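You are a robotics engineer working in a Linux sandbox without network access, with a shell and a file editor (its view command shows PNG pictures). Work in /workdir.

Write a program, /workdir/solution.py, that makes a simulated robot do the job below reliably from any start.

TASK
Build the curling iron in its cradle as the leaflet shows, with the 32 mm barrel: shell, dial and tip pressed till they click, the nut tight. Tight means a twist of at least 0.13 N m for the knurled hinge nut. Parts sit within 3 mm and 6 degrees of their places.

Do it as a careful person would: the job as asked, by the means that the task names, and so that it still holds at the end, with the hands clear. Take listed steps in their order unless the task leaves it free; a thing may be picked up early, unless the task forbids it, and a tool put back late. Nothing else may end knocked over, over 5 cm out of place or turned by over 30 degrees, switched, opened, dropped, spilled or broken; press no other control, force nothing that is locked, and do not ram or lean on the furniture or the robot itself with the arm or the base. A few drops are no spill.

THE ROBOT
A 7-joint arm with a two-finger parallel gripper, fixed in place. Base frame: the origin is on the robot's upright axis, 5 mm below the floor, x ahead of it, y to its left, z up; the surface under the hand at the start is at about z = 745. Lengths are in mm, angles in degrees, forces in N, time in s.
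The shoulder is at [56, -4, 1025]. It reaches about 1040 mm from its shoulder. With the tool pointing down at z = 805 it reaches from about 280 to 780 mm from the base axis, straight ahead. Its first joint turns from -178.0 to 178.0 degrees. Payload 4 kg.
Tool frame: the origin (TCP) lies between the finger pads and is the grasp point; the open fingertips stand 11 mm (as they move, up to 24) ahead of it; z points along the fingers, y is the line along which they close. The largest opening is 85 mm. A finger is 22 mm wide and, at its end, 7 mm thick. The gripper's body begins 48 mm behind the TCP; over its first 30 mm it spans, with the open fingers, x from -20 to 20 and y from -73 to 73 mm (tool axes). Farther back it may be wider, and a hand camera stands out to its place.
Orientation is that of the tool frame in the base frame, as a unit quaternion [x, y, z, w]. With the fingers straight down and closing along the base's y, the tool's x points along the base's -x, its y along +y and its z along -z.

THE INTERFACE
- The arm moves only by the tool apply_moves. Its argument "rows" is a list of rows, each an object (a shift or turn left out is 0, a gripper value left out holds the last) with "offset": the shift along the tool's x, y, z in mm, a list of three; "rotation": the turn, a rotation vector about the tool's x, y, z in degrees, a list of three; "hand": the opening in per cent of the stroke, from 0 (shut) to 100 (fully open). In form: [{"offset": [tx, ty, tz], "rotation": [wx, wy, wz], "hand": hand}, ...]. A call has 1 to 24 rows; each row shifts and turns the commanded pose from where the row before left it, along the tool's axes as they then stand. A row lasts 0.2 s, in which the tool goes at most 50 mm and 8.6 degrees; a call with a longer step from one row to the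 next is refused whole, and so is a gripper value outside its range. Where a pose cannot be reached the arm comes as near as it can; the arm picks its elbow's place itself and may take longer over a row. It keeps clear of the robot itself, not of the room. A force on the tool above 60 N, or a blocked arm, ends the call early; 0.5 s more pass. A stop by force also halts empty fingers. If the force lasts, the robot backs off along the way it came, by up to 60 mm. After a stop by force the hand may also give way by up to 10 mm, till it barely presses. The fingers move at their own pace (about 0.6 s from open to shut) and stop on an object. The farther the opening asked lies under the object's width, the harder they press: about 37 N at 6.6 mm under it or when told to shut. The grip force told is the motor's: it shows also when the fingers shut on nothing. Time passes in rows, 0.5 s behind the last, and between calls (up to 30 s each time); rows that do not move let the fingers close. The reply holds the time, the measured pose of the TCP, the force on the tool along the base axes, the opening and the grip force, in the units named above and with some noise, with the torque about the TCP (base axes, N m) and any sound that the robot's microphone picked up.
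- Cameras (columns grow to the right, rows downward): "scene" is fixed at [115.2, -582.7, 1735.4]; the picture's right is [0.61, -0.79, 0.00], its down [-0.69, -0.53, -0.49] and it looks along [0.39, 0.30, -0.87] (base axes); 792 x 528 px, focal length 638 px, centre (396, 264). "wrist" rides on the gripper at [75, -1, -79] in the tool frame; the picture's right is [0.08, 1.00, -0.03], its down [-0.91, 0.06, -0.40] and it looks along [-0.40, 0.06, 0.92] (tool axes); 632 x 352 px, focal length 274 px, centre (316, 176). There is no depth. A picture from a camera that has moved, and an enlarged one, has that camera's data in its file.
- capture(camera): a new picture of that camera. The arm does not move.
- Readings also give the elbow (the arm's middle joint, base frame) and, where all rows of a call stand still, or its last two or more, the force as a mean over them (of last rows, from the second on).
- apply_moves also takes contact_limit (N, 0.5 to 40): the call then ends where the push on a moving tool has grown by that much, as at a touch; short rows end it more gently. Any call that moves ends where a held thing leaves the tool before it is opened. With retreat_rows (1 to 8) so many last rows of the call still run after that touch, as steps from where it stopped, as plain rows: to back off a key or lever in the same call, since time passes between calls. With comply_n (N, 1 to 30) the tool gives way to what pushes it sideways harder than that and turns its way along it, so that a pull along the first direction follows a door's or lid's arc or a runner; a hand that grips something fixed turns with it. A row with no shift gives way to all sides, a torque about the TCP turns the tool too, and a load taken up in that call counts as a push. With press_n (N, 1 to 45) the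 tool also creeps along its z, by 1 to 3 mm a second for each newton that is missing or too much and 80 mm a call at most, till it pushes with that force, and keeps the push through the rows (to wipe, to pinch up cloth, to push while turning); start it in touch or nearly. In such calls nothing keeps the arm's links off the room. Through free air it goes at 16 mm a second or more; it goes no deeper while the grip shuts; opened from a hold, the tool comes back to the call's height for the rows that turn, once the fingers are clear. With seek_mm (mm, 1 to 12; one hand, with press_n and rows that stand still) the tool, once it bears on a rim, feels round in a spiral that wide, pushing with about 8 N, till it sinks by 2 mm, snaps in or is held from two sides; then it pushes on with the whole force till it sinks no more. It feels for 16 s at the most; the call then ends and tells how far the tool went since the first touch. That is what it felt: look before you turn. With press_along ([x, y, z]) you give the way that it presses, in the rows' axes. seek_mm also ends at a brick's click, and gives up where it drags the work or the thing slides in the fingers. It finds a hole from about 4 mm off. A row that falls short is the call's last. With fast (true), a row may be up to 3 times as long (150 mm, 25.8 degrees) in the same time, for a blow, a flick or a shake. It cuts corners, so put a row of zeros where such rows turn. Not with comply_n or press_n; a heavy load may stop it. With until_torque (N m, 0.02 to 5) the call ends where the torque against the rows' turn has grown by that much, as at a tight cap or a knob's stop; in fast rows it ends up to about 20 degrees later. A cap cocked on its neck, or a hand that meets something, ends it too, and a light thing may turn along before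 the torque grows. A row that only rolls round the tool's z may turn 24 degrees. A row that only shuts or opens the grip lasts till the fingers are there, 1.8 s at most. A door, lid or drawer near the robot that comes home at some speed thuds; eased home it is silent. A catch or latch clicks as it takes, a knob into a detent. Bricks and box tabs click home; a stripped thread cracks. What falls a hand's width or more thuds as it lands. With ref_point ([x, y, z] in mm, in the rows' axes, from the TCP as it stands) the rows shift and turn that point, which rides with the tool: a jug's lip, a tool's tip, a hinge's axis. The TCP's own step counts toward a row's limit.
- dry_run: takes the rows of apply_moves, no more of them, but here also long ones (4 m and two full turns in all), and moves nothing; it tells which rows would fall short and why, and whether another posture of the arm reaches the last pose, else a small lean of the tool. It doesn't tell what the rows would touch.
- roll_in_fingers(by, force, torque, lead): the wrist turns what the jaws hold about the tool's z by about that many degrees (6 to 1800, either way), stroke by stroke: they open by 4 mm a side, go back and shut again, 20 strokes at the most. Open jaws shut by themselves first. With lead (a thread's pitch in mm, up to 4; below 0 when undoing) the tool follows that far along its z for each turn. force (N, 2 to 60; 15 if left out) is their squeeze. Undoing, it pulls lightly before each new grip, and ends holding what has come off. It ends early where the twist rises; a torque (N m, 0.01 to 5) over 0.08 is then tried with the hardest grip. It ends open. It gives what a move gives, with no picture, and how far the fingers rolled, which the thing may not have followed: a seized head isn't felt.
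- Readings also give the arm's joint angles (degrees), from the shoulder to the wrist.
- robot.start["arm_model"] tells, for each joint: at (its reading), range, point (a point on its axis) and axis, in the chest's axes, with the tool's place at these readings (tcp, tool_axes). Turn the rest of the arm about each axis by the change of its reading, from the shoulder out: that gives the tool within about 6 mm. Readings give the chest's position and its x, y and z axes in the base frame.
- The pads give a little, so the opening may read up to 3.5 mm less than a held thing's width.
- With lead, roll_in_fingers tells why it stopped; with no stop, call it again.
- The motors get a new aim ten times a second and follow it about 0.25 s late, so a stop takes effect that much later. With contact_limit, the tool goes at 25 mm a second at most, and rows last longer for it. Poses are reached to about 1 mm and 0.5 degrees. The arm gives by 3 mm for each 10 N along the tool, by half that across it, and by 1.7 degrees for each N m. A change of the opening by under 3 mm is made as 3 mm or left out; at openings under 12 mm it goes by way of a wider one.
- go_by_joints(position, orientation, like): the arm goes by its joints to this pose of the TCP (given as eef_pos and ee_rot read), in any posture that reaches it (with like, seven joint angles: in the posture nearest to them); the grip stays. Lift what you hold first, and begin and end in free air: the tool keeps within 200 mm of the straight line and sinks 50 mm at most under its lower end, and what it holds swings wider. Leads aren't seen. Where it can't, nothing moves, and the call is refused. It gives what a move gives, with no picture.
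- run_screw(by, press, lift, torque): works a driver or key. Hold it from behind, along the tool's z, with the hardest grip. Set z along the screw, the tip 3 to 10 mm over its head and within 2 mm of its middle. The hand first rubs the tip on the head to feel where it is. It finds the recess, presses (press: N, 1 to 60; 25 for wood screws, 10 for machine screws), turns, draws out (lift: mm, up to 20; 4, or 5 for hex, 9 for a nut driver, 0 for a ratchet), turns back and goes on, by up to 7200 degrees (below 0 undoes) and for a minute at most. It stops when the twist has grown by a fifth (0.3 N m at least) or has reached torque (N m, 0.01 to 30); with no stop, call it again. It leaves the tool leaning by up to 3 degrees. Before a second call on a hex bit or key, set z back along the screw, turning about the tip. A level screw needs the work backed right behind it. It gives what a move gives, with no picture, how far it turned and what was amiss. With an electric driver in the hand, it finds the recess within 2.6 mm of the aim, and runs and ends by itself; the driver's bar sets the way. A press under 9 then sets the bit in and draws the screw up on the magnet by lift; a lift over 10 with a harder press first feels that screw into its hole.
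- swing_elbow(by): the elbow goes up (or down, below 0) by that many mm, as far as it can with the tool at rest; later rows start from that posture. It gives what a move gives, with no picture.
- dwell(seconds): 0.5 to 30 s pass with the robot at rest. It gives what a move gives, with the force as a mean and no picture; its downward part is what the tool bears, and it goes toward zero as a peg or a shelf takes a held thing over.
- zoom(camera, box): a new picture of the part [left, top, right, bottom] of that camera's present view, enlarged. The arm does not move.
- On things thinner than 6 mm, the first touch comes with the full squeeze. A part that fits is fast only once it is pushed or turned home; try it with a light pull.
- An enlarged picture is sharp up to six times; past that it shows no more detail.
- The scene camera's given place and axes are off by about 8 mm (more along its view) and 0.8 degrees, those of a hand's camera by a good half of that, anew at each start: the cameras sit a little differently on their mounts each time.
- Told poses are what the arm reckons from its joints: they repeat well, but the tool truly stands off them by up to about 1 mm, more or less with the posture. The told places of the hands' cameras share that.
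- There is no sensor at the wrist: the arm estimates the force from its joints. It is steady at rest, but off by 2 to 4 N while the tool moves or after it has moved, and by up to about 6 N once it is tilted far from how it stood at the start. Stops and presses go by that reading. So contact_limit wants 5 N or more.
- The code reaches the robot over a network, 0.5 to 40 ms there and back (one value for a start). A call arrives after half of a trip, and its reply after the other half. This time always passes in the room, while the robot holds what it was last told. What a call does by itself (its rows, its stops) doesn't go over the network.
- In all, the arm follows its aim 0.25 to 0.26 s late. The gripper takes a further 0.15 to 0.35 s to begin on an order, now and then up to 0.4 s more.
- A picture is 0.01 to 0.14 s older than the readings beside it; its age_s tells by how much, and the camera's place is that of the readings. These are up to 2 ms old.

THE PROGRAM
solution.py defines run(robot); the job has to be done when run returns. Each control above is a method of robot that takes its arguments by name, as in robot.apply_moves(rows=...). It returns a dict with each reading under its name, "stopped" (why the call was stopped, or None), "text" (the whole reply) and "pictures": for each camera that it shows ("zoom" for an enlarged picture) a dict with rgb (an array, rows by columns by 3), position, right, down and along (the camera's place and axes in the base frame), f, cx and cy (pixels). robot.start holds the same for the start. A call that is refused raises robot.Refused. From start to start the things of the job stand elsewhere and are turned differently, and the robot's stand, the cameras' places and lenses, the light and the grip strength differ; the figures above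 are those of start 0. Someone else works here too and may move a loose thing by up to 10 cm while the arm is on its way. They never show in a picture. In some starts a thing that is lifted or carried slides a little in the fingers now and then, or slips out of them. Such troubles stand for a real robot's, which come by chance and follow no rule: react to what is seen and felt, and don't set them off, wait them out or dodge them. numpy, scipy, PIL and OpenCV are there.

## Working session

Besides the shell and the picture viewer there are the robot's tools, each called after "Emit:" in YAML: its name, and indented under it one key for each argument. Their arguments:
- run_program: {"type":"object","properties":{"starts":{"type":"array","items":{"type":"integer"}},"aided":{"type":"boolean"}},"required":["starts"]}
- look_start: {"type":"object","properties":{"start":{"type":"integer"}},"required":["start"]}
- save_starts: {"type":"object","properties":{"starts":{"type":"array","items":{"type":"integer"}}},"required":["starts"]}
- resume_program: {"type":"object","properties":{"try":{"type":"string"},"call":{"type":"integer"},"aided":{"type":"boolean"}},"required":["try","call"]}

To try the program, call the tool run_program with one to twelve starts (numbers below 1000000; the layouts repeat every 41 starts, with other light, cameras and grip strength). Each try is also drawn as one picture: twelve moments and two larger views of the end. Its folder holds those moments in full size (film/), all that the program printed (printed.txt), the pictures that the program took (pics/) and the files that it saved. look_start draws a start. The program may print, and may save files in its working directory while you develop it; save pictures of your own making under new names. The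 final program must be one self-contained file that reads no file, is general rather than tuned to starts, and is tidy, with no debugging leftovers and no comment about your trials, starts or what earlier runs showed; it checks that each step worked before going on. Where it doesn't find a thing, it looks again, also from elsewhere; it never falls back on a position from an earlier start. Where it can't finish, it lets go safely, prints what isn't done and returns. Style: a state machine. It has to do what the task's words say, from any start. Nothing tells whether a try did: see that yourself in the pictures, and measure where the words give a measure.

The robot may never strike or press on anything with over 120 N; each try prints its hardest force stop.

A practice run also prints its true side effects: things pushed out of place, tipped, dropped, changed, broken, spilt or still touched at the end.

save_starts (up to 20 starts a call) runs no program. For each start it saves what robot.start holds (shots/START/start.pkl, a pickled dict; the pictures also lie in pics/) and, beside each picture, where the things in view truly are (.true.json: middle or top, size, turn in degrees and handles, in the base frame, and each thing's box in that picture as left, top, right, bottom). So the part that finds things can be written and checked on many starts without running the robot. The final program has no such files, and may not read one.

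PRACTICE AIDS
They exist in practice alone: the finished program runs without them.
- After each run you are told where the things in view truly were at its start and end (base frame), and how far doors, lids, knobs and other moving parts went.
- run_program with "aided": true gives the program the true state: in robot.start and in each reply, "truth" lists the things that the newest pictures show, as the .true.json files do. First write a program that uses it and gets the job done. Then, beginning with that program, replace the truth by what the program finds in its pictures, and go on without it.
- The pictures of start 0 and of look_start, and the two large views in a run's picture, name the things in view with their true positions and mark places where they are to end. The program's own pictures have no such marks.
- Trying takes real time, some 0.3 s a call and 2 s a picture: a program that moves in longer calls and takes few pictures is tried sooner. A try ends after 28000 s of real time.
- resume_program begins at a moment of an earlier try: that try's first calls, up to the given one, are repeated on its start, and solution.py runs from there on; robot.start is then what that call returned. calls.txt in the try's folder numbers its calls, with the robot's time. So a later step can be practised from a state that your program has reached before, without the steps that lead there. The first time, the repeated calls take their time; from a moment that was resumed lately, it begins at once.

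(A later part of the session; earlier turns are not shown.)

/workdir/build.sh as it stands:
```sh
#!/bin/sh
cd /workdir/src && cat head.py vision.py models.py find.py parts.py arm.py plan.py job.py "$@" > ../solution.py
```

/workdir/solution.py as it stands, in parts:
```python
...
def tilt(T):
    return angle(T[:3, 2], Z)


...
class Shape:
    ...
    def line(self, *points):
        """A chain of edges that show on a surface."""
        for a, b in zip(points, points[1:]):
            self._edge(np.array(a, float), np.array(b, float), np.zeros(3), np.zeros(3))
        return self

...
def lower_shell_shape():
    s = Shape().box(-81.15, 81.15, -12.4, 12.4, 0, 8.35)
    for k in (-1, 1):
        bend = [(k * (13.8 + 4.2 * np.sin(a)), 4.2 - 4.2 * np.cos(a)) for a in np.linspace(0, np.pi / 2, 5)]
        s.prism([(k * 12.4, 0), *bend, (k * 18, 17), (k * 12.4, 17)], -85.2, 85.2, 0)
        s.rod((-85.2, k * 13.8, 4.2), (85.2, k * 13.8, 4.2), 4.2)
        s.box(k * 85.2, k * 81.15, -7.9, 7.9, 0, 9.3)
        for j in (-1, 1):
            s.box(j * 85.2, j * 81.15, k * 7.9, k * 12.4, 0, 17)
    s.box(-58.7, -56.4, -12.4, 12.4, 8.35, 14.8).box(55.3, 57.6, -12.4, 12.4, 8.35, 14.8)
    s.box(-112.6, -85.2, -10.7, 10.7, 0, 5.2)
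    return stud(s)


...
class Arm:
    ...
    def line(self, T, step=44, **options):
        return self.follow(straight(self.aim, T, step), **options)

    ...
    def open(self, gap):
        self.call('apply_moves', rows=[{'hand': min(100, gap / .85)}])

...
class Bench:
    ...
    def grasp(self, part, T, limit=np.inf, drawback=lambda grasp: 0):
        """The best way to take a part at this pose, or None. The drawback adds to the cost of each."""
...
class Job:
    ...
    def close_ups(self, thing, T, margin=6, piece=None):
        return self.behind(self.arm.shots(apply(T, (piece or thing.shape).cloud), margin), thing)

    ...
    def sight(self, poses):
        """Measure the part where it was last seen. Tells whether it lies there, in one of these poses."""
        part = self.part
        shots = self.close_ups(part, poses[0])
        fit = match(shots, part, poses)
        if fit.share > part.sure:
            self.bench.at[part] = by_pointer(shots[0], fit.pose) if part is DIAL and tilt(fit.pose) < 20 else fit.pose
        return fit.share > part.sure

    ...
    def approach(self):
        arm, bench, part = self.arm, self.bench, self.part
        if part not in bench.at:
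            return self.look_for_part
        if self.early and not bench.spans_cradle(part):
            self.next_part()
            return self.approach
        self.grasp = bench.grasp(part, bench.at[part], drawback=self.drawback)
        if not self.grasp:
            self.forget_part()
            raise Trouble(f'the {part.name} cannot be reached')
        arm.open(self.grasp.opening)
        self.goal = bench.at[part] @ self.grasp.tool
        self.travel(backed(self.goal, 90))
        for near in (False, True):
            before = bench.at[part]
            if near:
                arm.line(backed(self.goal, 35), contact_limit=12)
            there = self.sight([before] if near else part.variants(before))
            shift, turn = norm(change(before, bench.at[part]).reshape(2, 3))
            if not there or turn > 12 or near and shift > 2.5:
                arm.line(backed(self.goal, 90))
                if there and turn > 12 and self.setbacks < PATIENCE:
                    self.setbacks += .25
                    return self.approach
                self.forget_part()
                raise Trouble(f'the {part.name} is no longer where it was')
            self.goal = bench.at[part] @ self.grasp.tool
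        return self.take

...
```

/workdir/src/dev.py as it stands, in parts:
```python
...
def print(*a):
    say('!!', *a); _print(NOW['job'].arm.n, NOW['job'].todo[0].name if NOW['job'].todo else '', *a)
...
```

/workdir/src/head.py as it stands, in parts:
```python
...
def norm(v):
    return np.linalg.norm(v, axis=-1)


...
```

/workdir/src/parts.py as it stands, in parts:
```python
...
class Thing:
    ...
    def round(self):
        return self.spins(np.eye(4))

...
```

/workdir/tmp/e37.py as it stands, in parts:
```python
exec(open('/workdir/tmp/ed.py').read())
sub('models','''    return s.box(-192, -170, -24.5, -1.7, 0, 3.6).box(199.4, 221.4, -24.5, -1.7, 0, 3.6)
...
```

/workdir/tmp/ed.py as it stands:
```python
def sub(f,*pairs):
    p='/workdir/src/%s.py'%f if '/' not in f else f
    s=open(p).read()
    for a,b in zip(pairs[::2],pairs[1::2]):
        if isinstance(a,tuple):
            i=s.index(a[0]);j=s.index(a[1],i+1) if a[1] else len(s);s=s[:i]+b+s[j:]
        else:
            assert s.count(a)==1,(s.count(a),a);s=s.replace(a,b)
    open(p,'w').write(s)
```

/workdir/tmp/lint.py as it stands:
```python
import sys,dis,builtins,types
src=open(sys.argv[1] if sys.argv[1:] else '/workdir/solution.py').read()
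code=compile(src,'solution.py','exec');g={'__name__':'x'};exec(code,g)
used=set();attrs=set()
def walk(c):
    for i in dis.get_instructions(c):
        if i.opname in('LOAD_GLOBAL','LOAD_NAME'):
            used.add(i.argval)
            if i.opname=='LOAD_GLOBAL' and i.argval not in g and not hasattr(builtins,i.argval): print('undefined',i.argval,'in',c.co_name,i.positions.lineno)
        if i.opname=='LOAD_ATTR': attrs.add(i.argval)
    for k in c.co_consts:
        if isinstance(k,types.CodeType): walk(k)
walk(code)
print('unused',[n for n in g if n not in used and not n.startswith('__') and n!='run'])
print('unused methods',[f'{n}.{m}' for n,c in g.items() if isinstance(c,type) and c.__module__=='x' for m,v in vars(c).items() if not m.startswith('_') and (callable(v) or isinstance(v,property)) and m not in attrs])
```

```bash
cd /workdir && cat > tmp/e48.py <<'E'
exec(open('/workdir/tmp/ed.py').read())
sub('models', """        for j in (-1, 1):
            s.line(*[(k * 85.1, j * y, z) for y, z in [(7.9, 0), *side]])
""", "")
sub('job', """        shots = self.close_ups(part, poses[0])
        fit = match""", """        shots = self.close_ups(part, poses[0], 6 if tilt(poses[0]) < 20 else 12)
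        fit = match""",
"""            if not there or turn > 12 or near and shift > 2.5:""",
"""            if not there or turn > 12 or near and shift > (8 if self.grasp.foot else 2.5):""")
E
python3 tmp/e48.py && ./build.sh && python3 tmp/lint.py; awk 'length>120' solution.py; diff solution.py tmp/final_090.py | wc -l; wc solution.py
```

```text
unused []
unused methods ['Job.twist', 'Job.press', 'Job.lay', 'Job.screw']
110
  2076  13166 101810 solution.py
```

```bash
cd /workdir && diff solution.py tmp/final_090.py; ls runs | tail -3
```

```text
524c524,525
<         s.line(*[(x * 81.15, k * y, 0) for x, y in ((-1, 7.9), (-1, 12.4), (1, 12.4), (1, 7.9))])
---
>         for j in (-1, 1):
>             s.line(*[(k * 85.1, j * y, z) for y, z in side])
1150,1152c1151,1152
< # put in with it, how far the closing fingers may turn it, what is to point up when it is put back on the table, and
< # the end on which it is stood first, if it is turned end over end.
< Grasp = namedtuple('Grasp', 'tool width opening final askew lands foot', defaults=(False, 0, Z, 0))
---
> # put in with it, how far the closing fingers may turn it, and what is to point up when it is put back on the table.
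> Grasp = namedtuple('Grasp', 'tool width opening final askew lands', defaults=(False, 0, Z))
1183,1206d1182
< def overturning_grasps():
<     """Ways to take the upper shell that lies on its back: by one end, with the hand leaning out over it."""
<     (length, width, height), options = np.ptp(UPPER.shape.hull, axis=0), []
<     opening = round(width + 10)
<     for end, lean in product((1, -1), (50, 43)):
<         grip = Grip((end * (length / 2 - 15), 0, 2), width, ())
<         tool = pose(height * Z, rot(180 * X)) @ tool_at(grip, 90 + 90 * end, lean, 0, opening)
<         options.append((50 - lean, Grasp(tool, width, opening, lands=rot(4 * end * Y) @ Z, foot=-end * length / 2)))
<     return options
< 
< 
< def landing(held, grasp):
<     """The tool's poses that put a held part down, in the frame in which it is let go.
< 
<     One that is turned end over end is stood on its foot, a little past upright, and pivots in the pads as it is laid.
<     """
<     if not grasp.foot:
<         return [inv(held)]
<     pads = pose(apply(inv(held), (fingertips(grasp.width) - 8) * Z))
<     lift = np.r_[0, 0, 0, np.sign(grasp.foot) * Y]
<     return [moved(moved(inv(held), pads, 110 * t * lift), flat(grasp.foot), 71 * (1 - t) * lift)
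<             for t in np.linspace(0, 1, 24)]
< 
< 
1220,1221d1195
<     if part is UPPER and up[2] < -.9:       # it would not stay on its side
<         swings, options = [], overturning_grasps()
1334c1308
<         options, way = [], landing(held, grasp)
---
>         options = []
1341,1345c1315,1319
<             T, first, last = place @ put, place @ put @ way[0], place @ put @ way[-1]
<             if (self.room(part.shape, T) > room and inland(self.outline, apply(T, part.shape.hull)) > room + 15
<                     and all(self.room(hand_shape(grasp.opening), G) > room / 2 for G in (first, last))
<                     and self.reaches(first, raised(first, 90), last, backed(last, 60))
<                     and (anyhow or not k.stretches_wrist(k.arc(tool, first), tool))
---
>             T, G = place @ put, place @ put @ inv(held)
>             if (self.room(part.shape, T) > room and self.room(hand_shape(grasp.opening), G) > room / 2
>                     and inland(self.outline, apply(T, part.shape.hull)) > room + 15
>                     and self.reaches(G, raised(G, 90), backed(G, 60))
>                     and (anyhow or not k.stretches_wrist(k.arc(tool, G), tool))
1416,1420d1389
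<     @property
<     def work(self):
<         """The cradle, and all that is built in it so far."""
<         return [CRADLE, *(part for part in STEPS if part not in self.todo)]
< 
1509,1516d1477
<     def doubt(self, thing, T, outline):
<         """What speaks against a thing lying at this pose. One that seems tumbled may be a piece of something else."""
<         bench = self.bench
<         alone = {*PLAINEST_FIRST} <= {thing, *bench.at} and bench.room(thing.shape, T, thing) > 5
<         room = bench.room(thing.shape, T, thing, LEAFLET)
<         return .15 * sum([tilt(T) > 20 and not alone, inland(outline, [thing.middle(T)[:, 3]]) < 0,
<                           room < -3, room < -7, *(norm((T - K)[:3, 3]) < 6 for K in self.missed)])
< 
1525,1527c1486,1490
<                 share = fit.share - self.doubt(thing, fit.pose, chart.outline)
<                 if share > best.share and not covered(thing, fit.pose, taken):
<                     best = fit._replace(share=share)
---
>                 doubt = .15 * sum([tilt(fit.pose) > 20, inland(chart.outline, [thing.middle(fit.pose)[:, 3]]) < 0,
>                                    self.bench.room(thing.shape, fit.pose, thing, LEAFLET) < -3,
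>                                    *(norm((fit.pose - K)[:3, 3]) < 6 for K in self.missed)])
>                 if fit.share - doubt > best.share and not covered(thing, fit.pose, taken):
>                     best = fit._replace(share=fit.share - doubt)
1546c1509
<         shots = self.close_ups(part, poses[0], 6 if tilt(poses[0]) < 20 else 12)
---
>         shots = self.close_ups(part, poses[0])
1557c1520
<         for thing in self.work:
---
>         for thing in [CRADLE, *(part for part in STEPS if part not in self.todo)]:
1761c1724
<         shots, loose = [], bench.others(part, *self.work)
---
>         shots = []
1771c1734
<             if fit.share > part.sure + .05 and fit.count > 60 and not covered(part, fit.pose, loose):
---
>             if fit.share > part.sure + .05 and fit.count > 60:
1798c1761
<             if not there or turn > 12 or near and shift > (8 if self.grasp.foot else 2.5):
---
>             if not there or turn > 12 or near and shift > 2.5:
1857,1860c1820,1822
<         first, *onward = T @ landing(self.held, self.grasp)
<         self.travel(raised(first, 20))
<         arm.line(raised(first, -3), step=3, contact_limit=7)
<         arm.follow(onward, contact_limit=25)
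---
>         tool = T @ inv(self.held)
>         self.travel(raised(tool, 20))
>         arm.line(raised(tool, -3), step=3, contact_limit=7)
099_start3
099_start4
099_start5
```

```bash
cd /workdir && cat > tmp/e49.py <<'E'
exec(open('/workdir/tmp/ed.py').read())
sub('models', """((-1, 7.9), (-1, 12.4), (1, 12.4), (1, 7.9))])
""", """((-1, 7.9), (-1, 12.4), (1, 12.4), (1, 7.9))])
        for j in (-1, 1):
            s.line(*[(k * 85.1, j * y, z) for y, z in side])
""")
E
python3 tmp/e49.py && ./build.sh && python3 tmp/lint.py; awk 'length>120' solution.py; diff solution.py tmp/final_090.py | head -5; cp solution.py tmp/final_100.py; rm -rf src_bak12; cp -r src src_bak12
```

```text
unused []
unused methods ['Job.twist', 'Job.press', 'Job.lay', 'Job.screw']
524d523
<         s.line(*[(x * 81.15, k * y, 0) for x, y in ((-1, 7.9), (-1, 12.4), (1, 12.4), (1, 7.9))])
1152,1154c1151,1152
< # put in with it, how far the closing fingers may turn it, what is to point up when it is put back on the table, and
< # the end on which it is stood first, if it is turned end over end.
```

Emit:
run_program:
  starts: [423,424,425,426,427,428,429,430,431,432,433,434]

```text
start 423: the program ran to its end; ended at 1098 s after 770 calls; force stops 0; side effects: none; picture: runs/100_start423/film.png
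truly, at the start (base frame, mm): lower handle shell middle [633.0, -328.0, 768.0], turned 108.0 degrees; medium barrel middle [481.0, 297.0, 760.0], turned 92.0 degrees; control board middle [493.0, -420.0, 761.0], turned -99.0 degrees; cord swivel middle [410.0, -252.0, 752.0], turned 65.0 degrees; power button middle [391.0, 455.0, 753.0], turned 41.0 degrees; iron clamp middle [366.0, -20.0, 757.0], turned -60.0 degrees; upper handle shell middle [497.0, -542.0, 752.0], turned 180.0 degrees; heat dial middle [347.0, 187.0, 750.0], turned -146.0 degrees; knurled hinge nut middle [773.0, -424.0, 750.0], turned -66.0 degrees; cool tip middle [336.0, 288.0, 759.0], turned -158.0 degrees; leaflet middle [723.0, 38.0, 876.0], turned -86.0 degrees; thin barrel middle [409.0, 273.0, 758.0], turned 95.0 degrees; thick barrel middle [552.0, 317.0, 763.0], turned 84.0 degrees
truly, at the end (base frame, mm): lower handle shell middle [544.0, -103.0, 785.0], turned -86.0 degrees; medium barrel middle [533.0, 41.0, 778.0], turned -116.0 degrees; cord swivel middle [552.0, -200.0, 777.0], turned -86.0 degrees; iron clamp middle [523.0, -38.0, 787.0], turned -86.0 degrees; upper handle shell middle [545.0, -117.0, 786.0], turned -85.0 degrees; heat dial middle [544.0, -86.0, 802.0], turned -85.0 degrees; knurled hinge nut middle [538.0, -15.0, 806.0], turned 31.0 degrees; cool tip middle [526.0, 140.0, 778.0], turned -15.0 degrees; leaflet middle [723.0, 38.0, 876.0], turned -86.0 degrees
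carry: the upper shell slid in the fingers
The curling iron is built.

start 424: the program ran to its end; ended at 1002 s after 701 calls; force stops 0; side effects: none; picture: runs/100_start424/film.png
truly, at the start (base frame, mm): lower handle shell middle [537.0, -378.0, 763.0], turned -85.0 degrees; medium barrel middle [494.0, 256.0, 755.0], turned 84.0 degrees; control board middle [286.0, -389.0, 756.0], turned -150.0 degrees; cord swivel middle [443.0, -406.0, 747.0], turned 39.0 degrees; power button middle [388.0, 424.0, 748.0], turned -167.0 degrees; iron clamp middle [385.0, -132.0, 752.0], turned 91.0 degrees; upper handle shell middle [301.0, -514.0, 747.0], turned -167.0 degrees; heat dial middle [355.0, -403.0, 745.0], turned 147.0 degrees; knurled hinge nut middle [413.0, 93.0, 745.0], turned 130.0 degrees; cool tip middle [398.0, 364.0, 754.0], turned 175.0 degrees; thin barrel middle [440.0, 269.0, 753.0], turned 83.0 degrees; thick barrel middle [635.0, 271.0, 758.0], turned 59.0 degrees
truly, at the end (base frame, mm): lower handle shell middle [507.0, -147.0, 780.0], turned -97.0 degrees; medium barrel middle [524.0, -4.0, 773.0], turned -167.0 degrees; cord swivel middle [496.0, -245.0, 772.0], turned -97.0 degrees; power button middle [503.0, -191.0, 785.0], turned -85.0 degrees; iron clamp middle [498.0, -79.0, 782.0], turned -97.0 degrees; upper handle shell middle [506.0, -161.0, 781.0], turned -97.0 degrees; heat dial middle [510.0, -131.0, 797.0], turned -97.0 degrees; knurled hinge nut middle [517.0, -59.0, 801.0], turned -145.0 degrees; cool tip middle [535.0, 95.0, 772.0], turned -25.0 degrees; leaflet middle [785.0, -172.0, 871.0], turned -102.0 degrees
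The curling iron is built.

start 425: the program ran to its end; ended at 1108 s after 812 calls; force stops 0; side effects: none; picture: runs/100_start425/film.png
truly, at the start (base frame, mm): lower handle shell middle [487.0, -670.0, 764.0], turned 99.0 degrees; medium barrel middle [701.0, 15.0, 756.0], turned 59.0 degrees; control board middle [317.0, -489.0, 758.0], turned -141.0 degrees; cord swivel middle [285.0, -371.0, 749.0], turned 149.0 degrees; power button middle [609.0, -74.0, 749.0], turned 27.0 degrees; iron clamp middle [412.0, -185.0, 753.0], turned 51.0 degrees; upper handle shell middle [372.0, -579.0, 748.0], turned -105.0 degrees; heat dial middle [165.0, -465.0, 747.0], turned 140.0 degrees; knurled hinge nut middle [654.0, -256.0, 747.0], turned 159.0 degrees; cool tip middle [619.0, 97.0, 755.0], turned 164.0 degrees
truly, at the end (base frame, mm): lower handle shell middle [503.0, -362.0, 781.0], turned -125.0 degrees; medium barrel middle [585.0, -244.0, 774.0], turned 156.0 degrees; cord swivel middle [447.0, -444.0, 774.0], turned -124.0 degrees; power button middle [479.0, -399.0, 786.0], turned 100.0 degrees; iron clamp middle [527.0, -298.0, 783.0], turned -125.0 degrees; upper handle shell middle [495.0, -374.0, 783.0], turned -125.0 degrees; heat dial middle [513.0, -349.0, 798.0], turned -125.0 degrees; knurled hinge nut middle [553.0, -290.0, 803.0], turned -112.0 degrees; cool tip middle [641.0, -161.0, 774.0], turned -131.0 degrees
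approach: the upper shell is no longer where it was
carry: stopped in row 8: the held thing left the tool; the commanded pose is now the measured one
The curling iron is built.

start 426: the program ran to its end; ended at 1024 s after 729 calls; force stops 0; side effects: none; picture: runs/100_start426/film.png
truly, at the start (base frame, mm): lower handle shell middle [609.0, -425.0, 771.0], turned 73.0 degrees; medium barrel middle [690.0, 47.0, 763.0], turned 58.0 degrees; control board middle [329.0, -458.0, 764.0], turned -147.0 degrees; cord swivel middle [301.0, -235.0, 755.0], turned -120.0 degrees; power button middle [474.0, 34.0, 756.0], turned -74.0 degrees; iron clamp middle [448.0, -209.0, 760.0], turned -125.0 degrees; upper handle shell middle [437.0, -710.0, 755.0], turned -39.0 degrees; heat dial middle [371.0, -174.0, 754.0], turned 40.0 degrees; knurled hinge nut middle [323.0, -370.0, 754.0], turned -93.0 degrees; cool tip middle [572.0, 182.0, 762.0], turned 152.0 degrees; leaflet middle [816.0, -368.0, 879.0], turned -117.0 degrees
truly, at the end (base frame, mm): lower handle shell middle [505.0, -342.0, 788.0], turned -121.0 degrees; medium barrel middle [579.0, -218.0, 781.0], turned 150.0 degrees; cord swivel middle [455.0, -428.0, 780.0], turned -121.0 degrees; power button middle [484.0, -380.0, 793.0], turned -15.0 degrees; iron clamp middle [525.0, -276.0, 790.0], turned -121.0 degrees; upper handle shell middle [498.0, -354.0, 789.0], turned -121.0 degrees; heat dial middle [514.0, -329.0, 805.0], turned -121.0 degrees; knurled hinge nut middle [550.0, -267.0, 809.0], turned -34.0 degrees; cool tip middle [629.0, -132.0, 781.0], turned -126.0 degrees
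approach: the swivel is no longer where it was
The curling iron is built.

start 427: the program ran to its end; ended at 978 s after 715 calls; force stops 0; side effects: none; picture: runs/100_start427/film.png
truly, at the start (base frame, mm): lower handle shell middle [456.0, -531.0, 760.0], turned -96.0 degrees; medium barrel middle [586.0, 138.0, 752.0], turned 71.0 degrees; control board middle [638.0, -521.0, 753.0], turned -8.0 degrees; cord swivel middle [223.0, -525.0, 744.0], turned -70.0 degrees; power button middle [292.0, -212.0, 745.0], turned 90.0 degrees; iron clamp middle [386.0, -189.0, 749.0], turned -101.0 degrees; upper handle shell middle [320.0, -406.0, 744.0], turned -5.0 degrees; heat dial middle [593.0, -208.0, 742.0], turned -87.0 degrees; knurled hinge nut middle [403.0, 32.0, 742.0], turned 73.0 degrees; cool tip middle [420.0, 121.0, 751.0], turned 177.0 degrees; thin barrel middle [519.0, 166.0, 750.0], turned 67.0 degrees; leaflet middle [755.0, -182.0, 868.0], turned -103.0 degrees; thick barrel middle [691.0, 148.0, 754.0], turned 55.0 degrees
truly, at the end (base frame, mm): lower handle shell middle [518.0, -267.0, 777.0], turned -103.0 degrees; medium barrel middle [551.0, -127.0, 770.0], turned 178.0 degrees; cord swivel middle [495.0, -363.0, 768.0], turned -103.0 degrees; power button middle [509.0, -310.0, 781.0], turned 166.0 degrees; iron clamp middle [517.0, -199.0, 779.0], turned -104.0 degrees; upper handle shell middle [515.0, -281.0, 778.0], turned -103.0 degrees; heat dial middle [522.0, -251.0, 794.0], turned -104.0 degrees; knurled hinge nut middle [538.0, -182.0, 798.0], turned 151.0 degrees; cool tip middle [574.0, -30.0, 769.0], turned -130.0 degrees
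approach: the lower shell is no longer where it was
The curling iron is built.

start 428: the program ran to its end; ended at 1257 s after 964 calls; force stops 0; side effects: none; picture: runs/100_start428/film.png
truly, at the start (base frame, mm): lower handle shell middle [353.0, -728.0, 765.0], turned 11.0 degrees; medium barrel middle [708.0, -10.0, 757.0], turned 51.0 degrees; control board middle [227.0, -471.0, 759.0], turned -144.0 degrees; cord swivel middle [288.0, -372.0, 750.0], turned -16.0 degrees; power button middle [525.0, 18.0, 750.0], turned 141.0 degrees; iron clamp middle [427.0, -213.0, 754.0], turned -118.0 degrees; upper handle shell middle [204.0, -637.0, 749.0], turned -50.0 degrees; heat dial middle [318.0, -516.0, 748.0], turned -101.0 degrees; knurled hinge nut middle [585.0, 98.0, 748.0], turned 171.0 degrees; cool tip middle [680.0, 112.0, 756.0], turned 170.0 degrees; leaflet middle [633.0, -471.0, 874.0], turned -136.0 degrees; thin barrel middle [601.0, 8.0, 756.0], turned 54.0 degrees; thick barrel middle [763.0, -84.0, 760.0], turned 33.0 degrees
truly, at the end (base frame, mm): lower handle shell middle [455.0, -386.0, 782.0], turned -126.0 degrees; medium barrel middle [540.0, -270.0, 775.0], turned -136.0 degrees; cord swivel middle [398.0, -466.0, 775.0], turned -126.0 degrees; power button middle [430.0, -423.0, 787.0], turned -171.0 degrees; iron clamp middle [481.0, -323.0, 784.0], turned -126.0 degrees; upper handle shell middle [447.0, -398.0, 784.0], turned -126.0 degrees; cool tip middle [599.0, -190.0, 775.0], turned -110.0 degrees; leaflet middle [633.0, -471.0, 874.0], turned -136.0 degrees
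approach: the lower shell is no longer where it was
carry: the upper shell slid in the fingers
The curling iron is built.

start 429: the program ran to its end; ended at 1071 s after 790 calls; force stops 0; side effects: none; picture: runs/100_start429/film.png
truly, at the start (base frame, mm): lower handle shell middle [405.0, -754.0, 761.0], turned -53.0 degrees; medium barrel middle [507.0, -104.0, 753.0], turned 57.0 degrees; control board middle [330.0, -575.0, 754.0], turned 42.0 degrees; cord swivel middle [9.0, -465.0, 745.0], turned 109.0 degrees; power button middle [326.0, -142.0, 746.0], turned -45.0 degrees; iron clamp middle [299.0, -95.0, 750.0], turned 62.0 degrees; upper handle shell middle [121.0, -448.0, 745.0], turned -120.0 degrees; heat dial middle [505.0, 96.0, 743.0], turned -130.0 degrees; knurled hinge nut middle [235.0, -591.0, 743.0], turned 151.0 degrees; cool tip middle [452.0, 58.0, 752.0], turned 178.0 degrees; thin barrel middle [434.0, -43.0, 751.0], turned 44.0 degrees; leaflet middle [557.0, -535.0, 869.0], turned -126.0 degrees; thick barrel middle [619.0, -122.0, 756.0], turned 43.0 degrees
truly, at the end (base frame, mm): lower handle shell middle [301.0, -440.0, 778.0], turned -128.0 degrees; medium barrel middle [390.0, -328.0, 771.0], turned 144.0 degrees; cord swivel middle [239.0, -518.0, 770.0], turned -128.0 degrees; power button middle [274.0, -475.0, 783.0], turned 6.0 degrees; iron clamp middle [328.0, -378.0, 780.0], turned -129.0 degrees; upper handle shell middle [292.0, -451.0, 779.0], turned -128.0 degrees; heat dial middle [311.0, -428.0, 795.0], turned -128.0 degrees; knurled hinge nut middle [355.0, -371.0, 799.0], turned -156.0 degrees
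carry: the nut slid in the fingers
The curling iron is built.

start 430: the program ran to its end; ended at 1077 s after 784 calls; force stops 0; side effects: none; picture: runs/100_start430/film.png
truly, at the start (base frame, mm): lower handle shell middle [376.0, -597.0, 767.0], turned -77.0 degrees; medium barrel middle [686.0, 31.0, 759.0], turned 62.0 degrees; control board middle [544.0, -389.0, 760.0], turned 77.0 degrees; cord swivel middle [256.0, -468.0, 751.0], turned -40.0 degrees; power button middle [171.0, -467.0, 752.0], turned 105.0 degrees; iron clamp middle [410.0, -171.0, 756.0], turned -93.0 degrees; upper handle shell middle [177.0, -575.0, 751.0], turned -125.0 degrees; heat dial middle [585.0, -76.0, 750.0], turned -83.0 degrees; knurled hinge nut middle [708.0, 176.0, 750.0], turned 101.0 degrees; cool tip middle [583.0, 200.0, 758.0], turned 172.0 degrees; leaflet middle [712.0, -466.0, 875.0], turned -115.0 degrees; thin barrel middle [554.0, 45.0, 757.0], turned 69.0 degrees
truly, at the end (base frame, mm): lower handle shell middle [483.0, -344.0, 784.0], turned -122.0 degrees; medium barrel middle [559.0, -222.0, 777.0], turned -171.0 degrees; cord swivel middle [432.0, -428.0, 776.0], turned -122.0 degrees; power button middle [461.0, -382.0, 789.0], turned 164.0 degrees; iron clamp middle [504.0, -279.0, 786.0], turned -122.0 degrees; upper handle shell middle [476.0, -356.0, 785.0], turned -122.0 degrees; heat dial middle [492.0, -331.0, 801.0], turned -122.0 degrees; knurled hinge nut middle [530.0, -270.0, 805.0], turned 162.0 degrees
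The curling iron is built.

start 431: the program ran to its end; ended at 1051 s after 732 calls; force stops 0; side effects: none; picture: runs/100_start431/film.png
truly, at the start (base frame, mm): lower handle shell middle [301.0, -772.0, 768.0], turned -147.0 degrees; medium barrel middle [649.0, -16.0, 760.0], turned 43.0 degrees; control board middle [399.0, -532.0, 761.0], turned 55.0 degrees; cord swivel middle [240.0, -503.0, 752.0], turned 177.0 degrees; power button middle [402.0, -202.0, 753.0], turned -142.0 degrees; iron clamp middle [273.0, -223.0, 757.0], turned -111.0 degrees; upper handle shell middle [107.0, -655.0, 752.0], turned -152.0 degrees; heat dial middle [543.0, 61.0, 750.0], turned 48.0 degrees; knurled hinge nut middle [23.0, -552.0, 750.0], turned 138.0 degrees; cool tip middle [563.0, 145.0, 759.0], turned 137.0 degrees
truly, at the end (base frame, mm): lower handle shell middle [427.0, -386.0, 785.0], turned -126.0 degrees; medium barrel middle [512.0, -271.0, 778.0], turned -132.0 degrees; cord swivel middle [369.0, -466.0, 777.0], turned -126.0 degrees; iron clamp middle [452.0, -323.0, 787.0], turned -127.0 degrees; upper handle shell middle [418.0, -398.0, 786.0], turned -127.0 degrees; heat dial middle [437.0, -373.0, 802.0], turned -126.0 degrees; knurled hinge nut middle [479.0, -316.0, 806.0], turned -169.0 degrees; cool tip middle [571.0, -190.0, 778.0], turned -37.0 degrees
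approach: the swivel is no longer where it was
The curling iron is built.

start 432: the program ran to its end; ended at 1156 s after 848 calls; force stops 0; side effects: none; picture: runs/100_start432/film.png
truly, at the start (base frame, mm): lower handle shell middle [283.0, -767.0, 759.0], turned 1.0 degrees; medium barrel middle [587.0, -122.0, 752.0], turned 59.0 degrees; control board middle [112.0, -587.0, 753.0], turned -134.0 degrees; cord swivel middle [28.0, -514.0, 744.0], turned -87.0 degrees; power button middle [283.0, -607.0, 744.0], turned 38.0 degrees; iron clamp middle [268.0, -350.0, 748.0], turned -108.0 degrees; upper handle shell middle [166.0, -723.0, 743.0], turned 57.0 degrees; heat dial middle [492.0, 4.0, 742.0], turned 177.0 degrees; knurled hinge nut middle [516.0, 82.0, 742.0], turned -61.0 degrees; cool tip middle [566.0, 46.0, 750.0], turned 162.0 degrees; thin barrel middle [461.0, -86.0, 750.0], turned 25.0 degrees
truly, at the end (base frame, mm): lower handle shell middle [353.0, -471.0, 776.0], turned -130.0 degrees; medium barrel middle [447.0, -361.0, 769.0], turned 152.0 degrees; cord swivel middle [289.0, -546.0, 768.0], turned -131.0 degrees; power button middle [325.0, -504.0, 781.0], turned 42.0 degrees; iron clamp middle [384.0, -409.0, 778.0], turned -131.0 degrees; upper handle shell middle [344.0, -481.0, 778.0], turned -131.0 degrees; heat dial middle [364.0, -458.0, 793.0], turned -130.0 degrees
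carry: the upper shell slid in the fingers
carry: the nut slid in the fingers
The curling iron is built.

start 433: the program ran to its end; ended at 1013 s after 748 calls; force stops 0; side effects: none; picture: runs/100_start433/film.png
truly, at the start (base frame, mm): lower handle shell middle [107.0, -577.0, 764.0], turned -83.0 degrees; medium barrel middle [562.0, -7.0, 757.0], turned 63.0 degrees; control board middle [206.0, -434.0, 758.0], turned -180.0 degrees; cord swivel middle [369.0, -522.0, 749.0], turned -40.0 degrees; power button middle [513.0, -306.0, 749.0], turned 58.0 degrees; iron clamp middle [289.0, -173.0, 753.0], turned -122.0 degrees; upper handle shell middle [261.0, -627.0, 748.0], turned -167.0 degrees; heat dial middle [398.0, 49.0, 747.0], turned -133.0 degrees; knurled hinge nut middle [188.0, -357.0, 747.0], turned -35.0 degrees; cool tip middle [474.0, 116.0, 755.0], turned 139.0 degrees; leaflet middle [640.0, -478.0, 873.0], turned -134.0 degrees; thick barrel middle [624.0, -93.0, 759.0], turned 61.0 degrees
truly, at the end (base frame, mm): lower handle shell middle [398.0, -361.0, 781.0], turned -122.0 degrees; medium barrel middle [474.0, -239.0, 774.0], turned 173.0 degrees; cord swivel middle [346.0, -445.0, 774.0], turned -122.0 degrees; power button middle [376.0, -399.0, 786.0], turned 107.0 degrees; iron clamp middle [420.0, -296.0, 783.0], turned -123.0 degrees; upper handle shell middle [391.0, -373.0, 783.0], turned -122.0 degrees; heat dial middle [407.0, -348.0, 798.0], turned -122.0 degrees; knurled hinge nut middle [445.0, -287.0, 803.0], turned 23.0 degrees; cool tip middle [527.0, -154.0, 774.0], turned -172.0 degrees; leaflet middle [640.0, -478.0, 873.0], turned -134.0 degrees
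The curling iron is built.

start 434: the program ran to its end; ended at 986 s after 723 calls; force stops 0; side effects: none; picture: runs/100_start434/film.png
truly, at the start (base frame, mm): lower handle shell middle [214.0, -688.0, 770.0], turned -136.0 degrees; medium barrel middle [631.0, -185.0, 762.0], turned 46.0 degrees; control board middle [233.0, -300.0, 763.0], turned 20.0 degrees; cord swivel middle [130.0, -494.0, 754.0], turned -149.0 degrees; power button middle [747.0, -91.0, 755.0], turned 102.0 degrees; iron clamp middle [311.0, -334.0, 759.0], turned -142.0 degrees; upper handle shell middle [324.0, -781.0, 754.0], turned -114.0 degrees; heat dial middle [49.0, -588.0, 752.0], turned 160.0 degrees; knurled hinge nut middle [449.0, -153.0, 752.0], turned 144.0 degrees; cool tip middle [556.0, -11.0, 761.0], turned 165.0 degrees
truly, at the end (base frame, mm): lower handle shell middle [384.0, -479.0, 787.0], turned -136.0 degrees; medium barrel middle [489.0, -381.0, 780.0], turned -156.0 degrees; cord swivel middle [312.0, -548.0, 779.0], turned -137.0 degrees; iron clamp middle [421.0, -422.0, 789.0], turned -137.0 degrees; upper handle shell middle [374.0, -489.0, 788.0], turned -137.0 degrees; heat dial middle [396.0, -468.0, 804.0], turned -137.0 degrees; knurled hinge nut middle [448.0, -419.0, 808.0], turned -170.0 degrees; cool tip middle [561.0, -312.0, 779.0], turned -75.0 degrees
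The curling iron is built.
```

```bash
cd /workdir && ls runs/100_start425 && cat tmp/q78.py && python3 tmp/q78.py '100*' -3
```

```text
calls.txt
film
film.png
pics
printed.txt
solution.py
exec(open('/workdir/tmp/d.py').read())
# the last close-up of the tip in each try of a run
ims=[]
for d in sorted(glob.glob('runs/'+sys.argv[1])):
    f=sorted(glob.glob(d+'/pics/*.png'),key=lambda s:int(os.path.basename(s).split('_')[0]))
    w=[x for x in f if 'wrist' in x]
    ims.append(label(bright(cv2.imread(w[int(sys.argv[2])])[...,::-1]),os.path.basename(d)))
mont(ims,'/workdir/tmp/a.png',3,gain=False)
```

View /workdir/runs/100_start425/film.png

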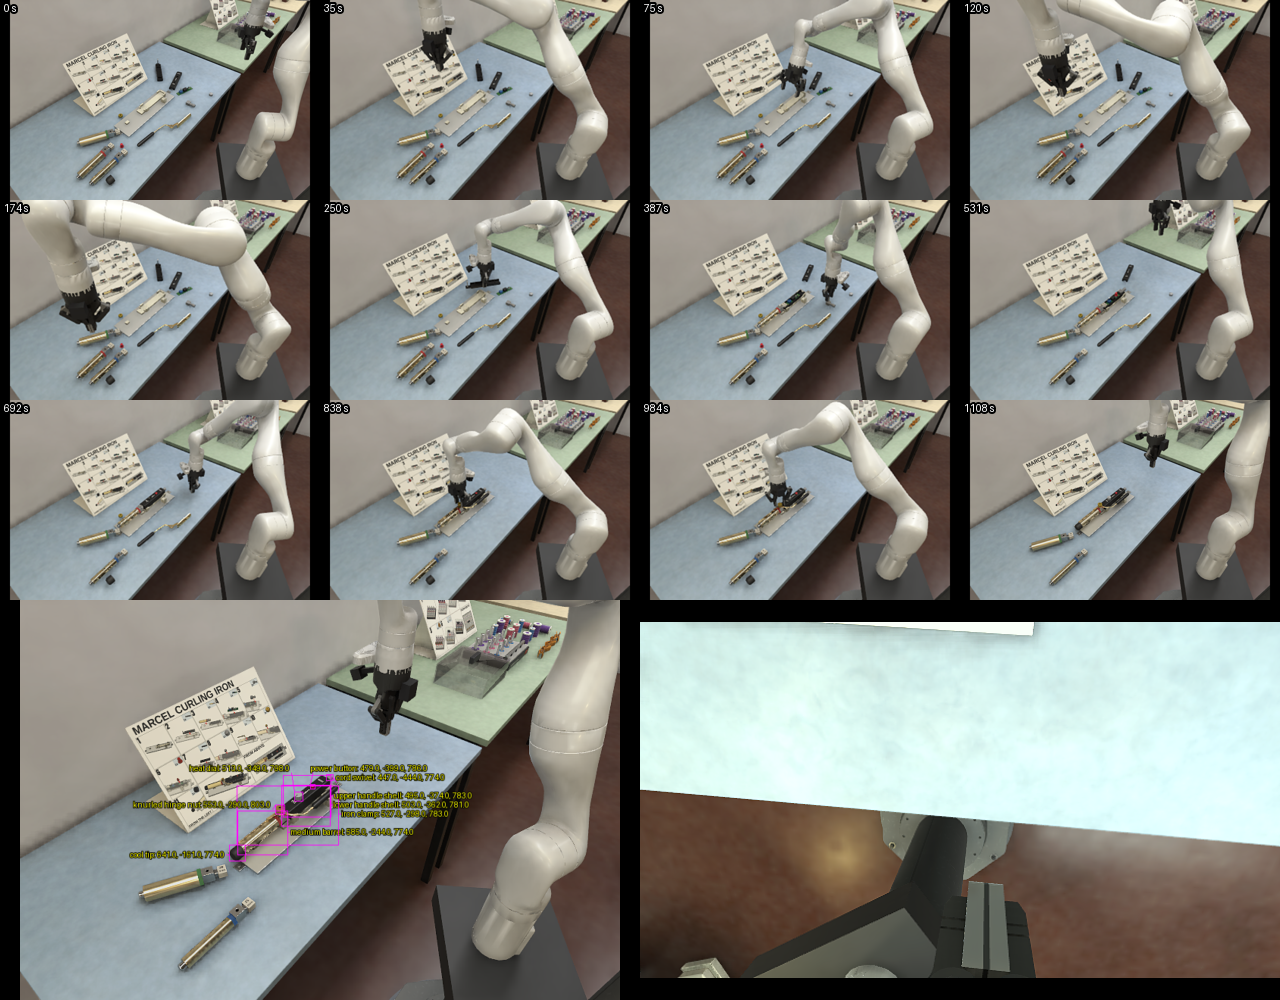

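View /workdir/tmp/a.png

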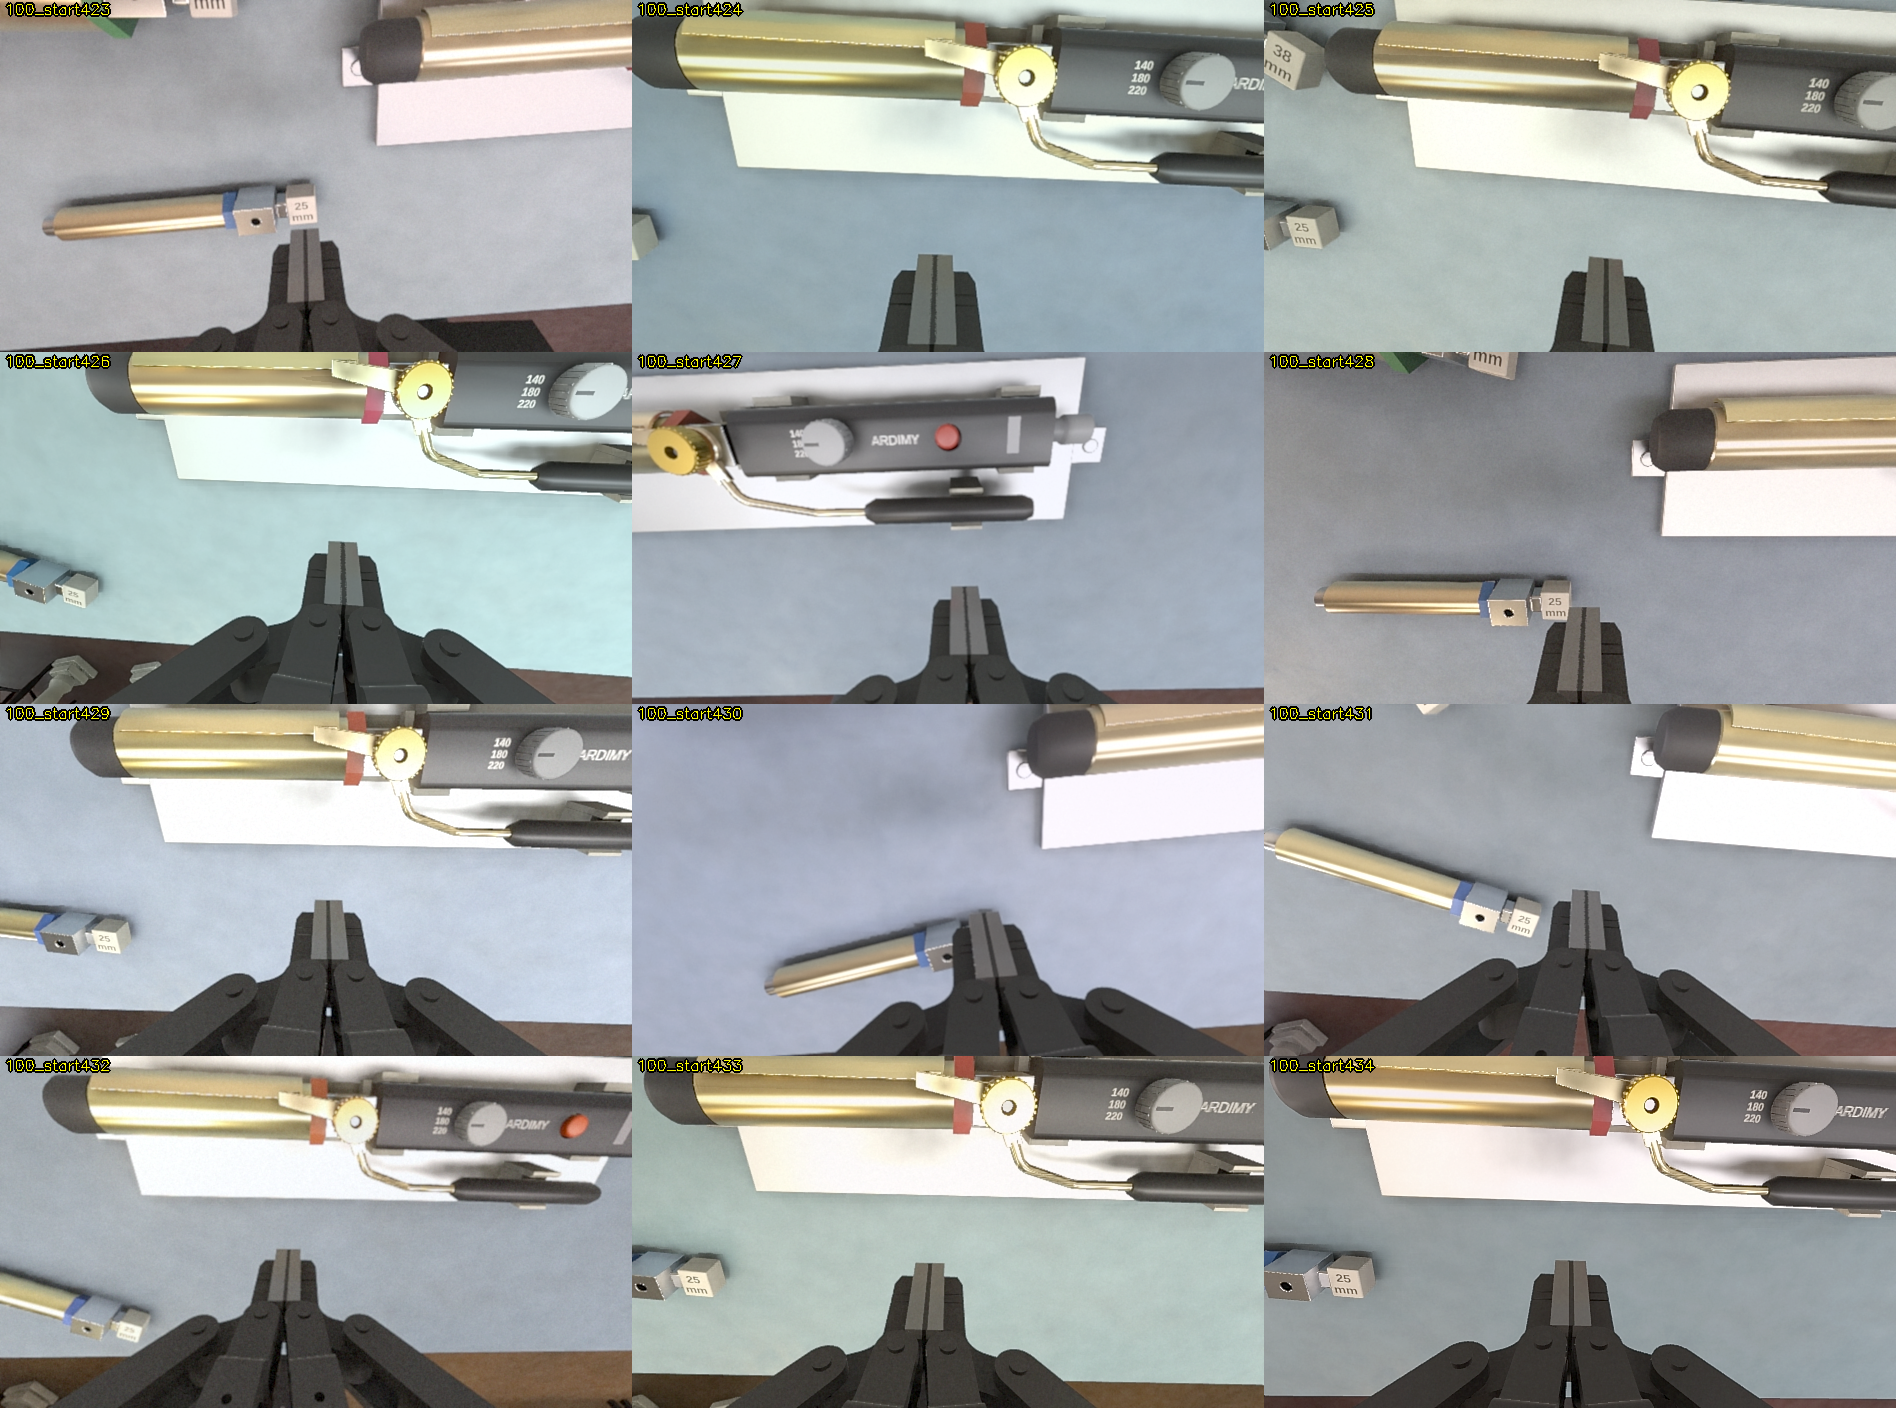

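```bash
cd /workdir && cat > tmp/q82.py <<'E'
import numpy as np
# true end places (from the run's reply) in the lower shell's frame, against the median over the tries
D={
423:dict(L=(544,-103,785,-86),B=(533,41,778),S=(552,-200,777),C=(523,-38,787),U=(545,-117,786),D=(544,-86,802),N=(538,-15,806),T=(526,140,778)),
424:dict(L=(507,-147,780,-97),B=(524,-4,773),S=(496,-245,772),P=(503,-191,785),C=(498,-79,782),U=(506,-161,781),D=(510,-131,797),N=(517,-59,801),T=(535,95,772)),
425:dict(L=(503,-362,781,-125),B=(585,-244,774),S=(447,-444,774),P=(479,-399,786),C=(527,-298,783),U=(495,-374,783),D=(513,-349,798),N=(553,-290,803),T=(641,-161,774)),
426:dict(L=(505,-342,788,-121),B=(579,-218,781),S=(455,-428,780),P=(484,-380,793),C=(525,-276,790),U=(498,-354,789),D=(514,-329,805),N=(550,-267,809),T=(629,-132,781)),
427:dict(L=(518,-267,777,-103),B=(551,-127,770),S=(495,-363,768),P=(509,-310,781),C=(517,-199,779),U=(515,-281,778),D=(522,-251,794),N=(538,-182,798),T=(574,-30,769)),
428:dict(L=(455,-386,782,-126),B=(540,-270,775),S=(398,-466,775),P=(430,-423,787),C=(481,-323,784),U=(447,-398,784),T=(599,-190,775)),
429:dict(L=(301,-440,778,-128),B=(390,-328,771),S=(239,-518,770),P=(274,-475,783),C=(328,-378,780),U=(292,-451,779),D=(311,-428,795),N=(355,-371,799)),
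430:dict(L=(483,-344,784,-122),B=(559,-222,777),S=(432,-428,776),P=(461,-382,789),C=(504,-279,786),U=(476,-356,785),D=(492,-331,801),N=(530,-270,805)),
431:dict(L=(427,-386,785,-126),B=(512,-271,778),S=(369,-466,777),C=(452,-323,787),U=(418,-398,786),D=(437,-373,802),N=(479,-316,806),T=(571,-190,778)),
432:dict(L=(353,-471,776,-130),B=(447,-361,769),S=(289,-546,768),P=(325,-504,781),C=(384,-409,778),U=(344,-481,778),D=(364,-458,793)),
433:dict(L=(398,-361,781,-122),B=(474,-239,774),S=(346,-445,774),P=(376,-399,786),C=(420,-296,783),U=(391,-373,783),D=(407,-348,798),N=(445,-287,803),T=(527,-154,774)),
434:dict(L=(384,-479,787,-136),B=(489,-381,780),S=(312,-548,779),C=(421,-422,789),U=(374,-489,788),D=(396,-468,804),N=(448,-419,808),T=(561,-312,779))}
R={}
for s,d in D.items():
    a=np.radians(d['L'][3]); M=np.array([[np.cos(a),np.sin(a),0],[-np.sin(a),np.cos(a),0],[0,0,1]])
    for k,v in d.items():
        if k!='L': R.setdefault(k,{})[s]=M@(np.array(v)-d['L'][:3])
for k,r in R.items():
    A=np.array(list(r.values())); m=np.median(A,0)
    print(k,len(A),m.round(1),'worst',np.linalg.norm(A-m,axis=1).max().round(1))
E
python3 tmp/q82.py; grep -n "left the tool" runs/100_start425/calls.txt | cut -c1-250; head -c 600 runs/100_start425/calls.txt; for s in runs/100_*; do echo $s $(grep -c snap $s/calls.txt) $(grep -c roll_in $s/calls.txt); done
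```

```text
B 12 [-143.8    0.2   -7. ] worst 2.3
S 12 [98.8  0.7 -8. ] worst 1.8
C 12 [-66.3 -16.5   2. ] worst 1.2
U 12 [14.1  0.2  1. ] worst 1.4
D 11 [-16.3   0.7  17. ] worst 1.0
N 10 [-87.7   0.3  21. ] worst 1.4
T 9 [-243.6   -0.3   -7. ] worst 3.3
P 9 [43.9  1.5  5. ] worst 1.8
1 0.9 s apply_moves
2 4.6 s go_by_joints
3 6.1 s apply_moves
4 11.4 s apply_moves
5 15.2 s apply_moves
6 16.6 s swing_elbow
7 17.7 s dwell
8 17.8 s capture
9 19.3 s apply_moves
10 20.4 s dwell
11 20.5 s capture
12 22.0 s apply_moves
13 23.1 s dwell
14 23.2 s capture
15 25.5 s apply_moves
16 26.9 s apply_moves
17 28.1 s dwell
18 28.1 s capture
19 30.4 s apply_moves
20 31.9 s apply_moves
21 33.0 s dwell
22 33.0 s capture
23 34.6 s apply_moves
24 35.7 s dwell
25 35.8 s capture
26 37.3 s apply_moves
27 38.4 s dwell
28 38.5 s capture
29 40.0 s apply_moves
30 40.7 s apply_moves
31 41.9 s dwell
32 41runs/100_start423 0 5
runs/100_start424 0 5
runs/100_start425 0 5
runs/100_start426 0 5
runs/100_start427 0 5
runs/100_start428 0 5
runs/100_start429 0 5
runs/100_start430 0 5
runs/100_start431 0 5
runs/100_start432 0 5
runs/100_start433 0 5
runs/100_start434 0 5
```

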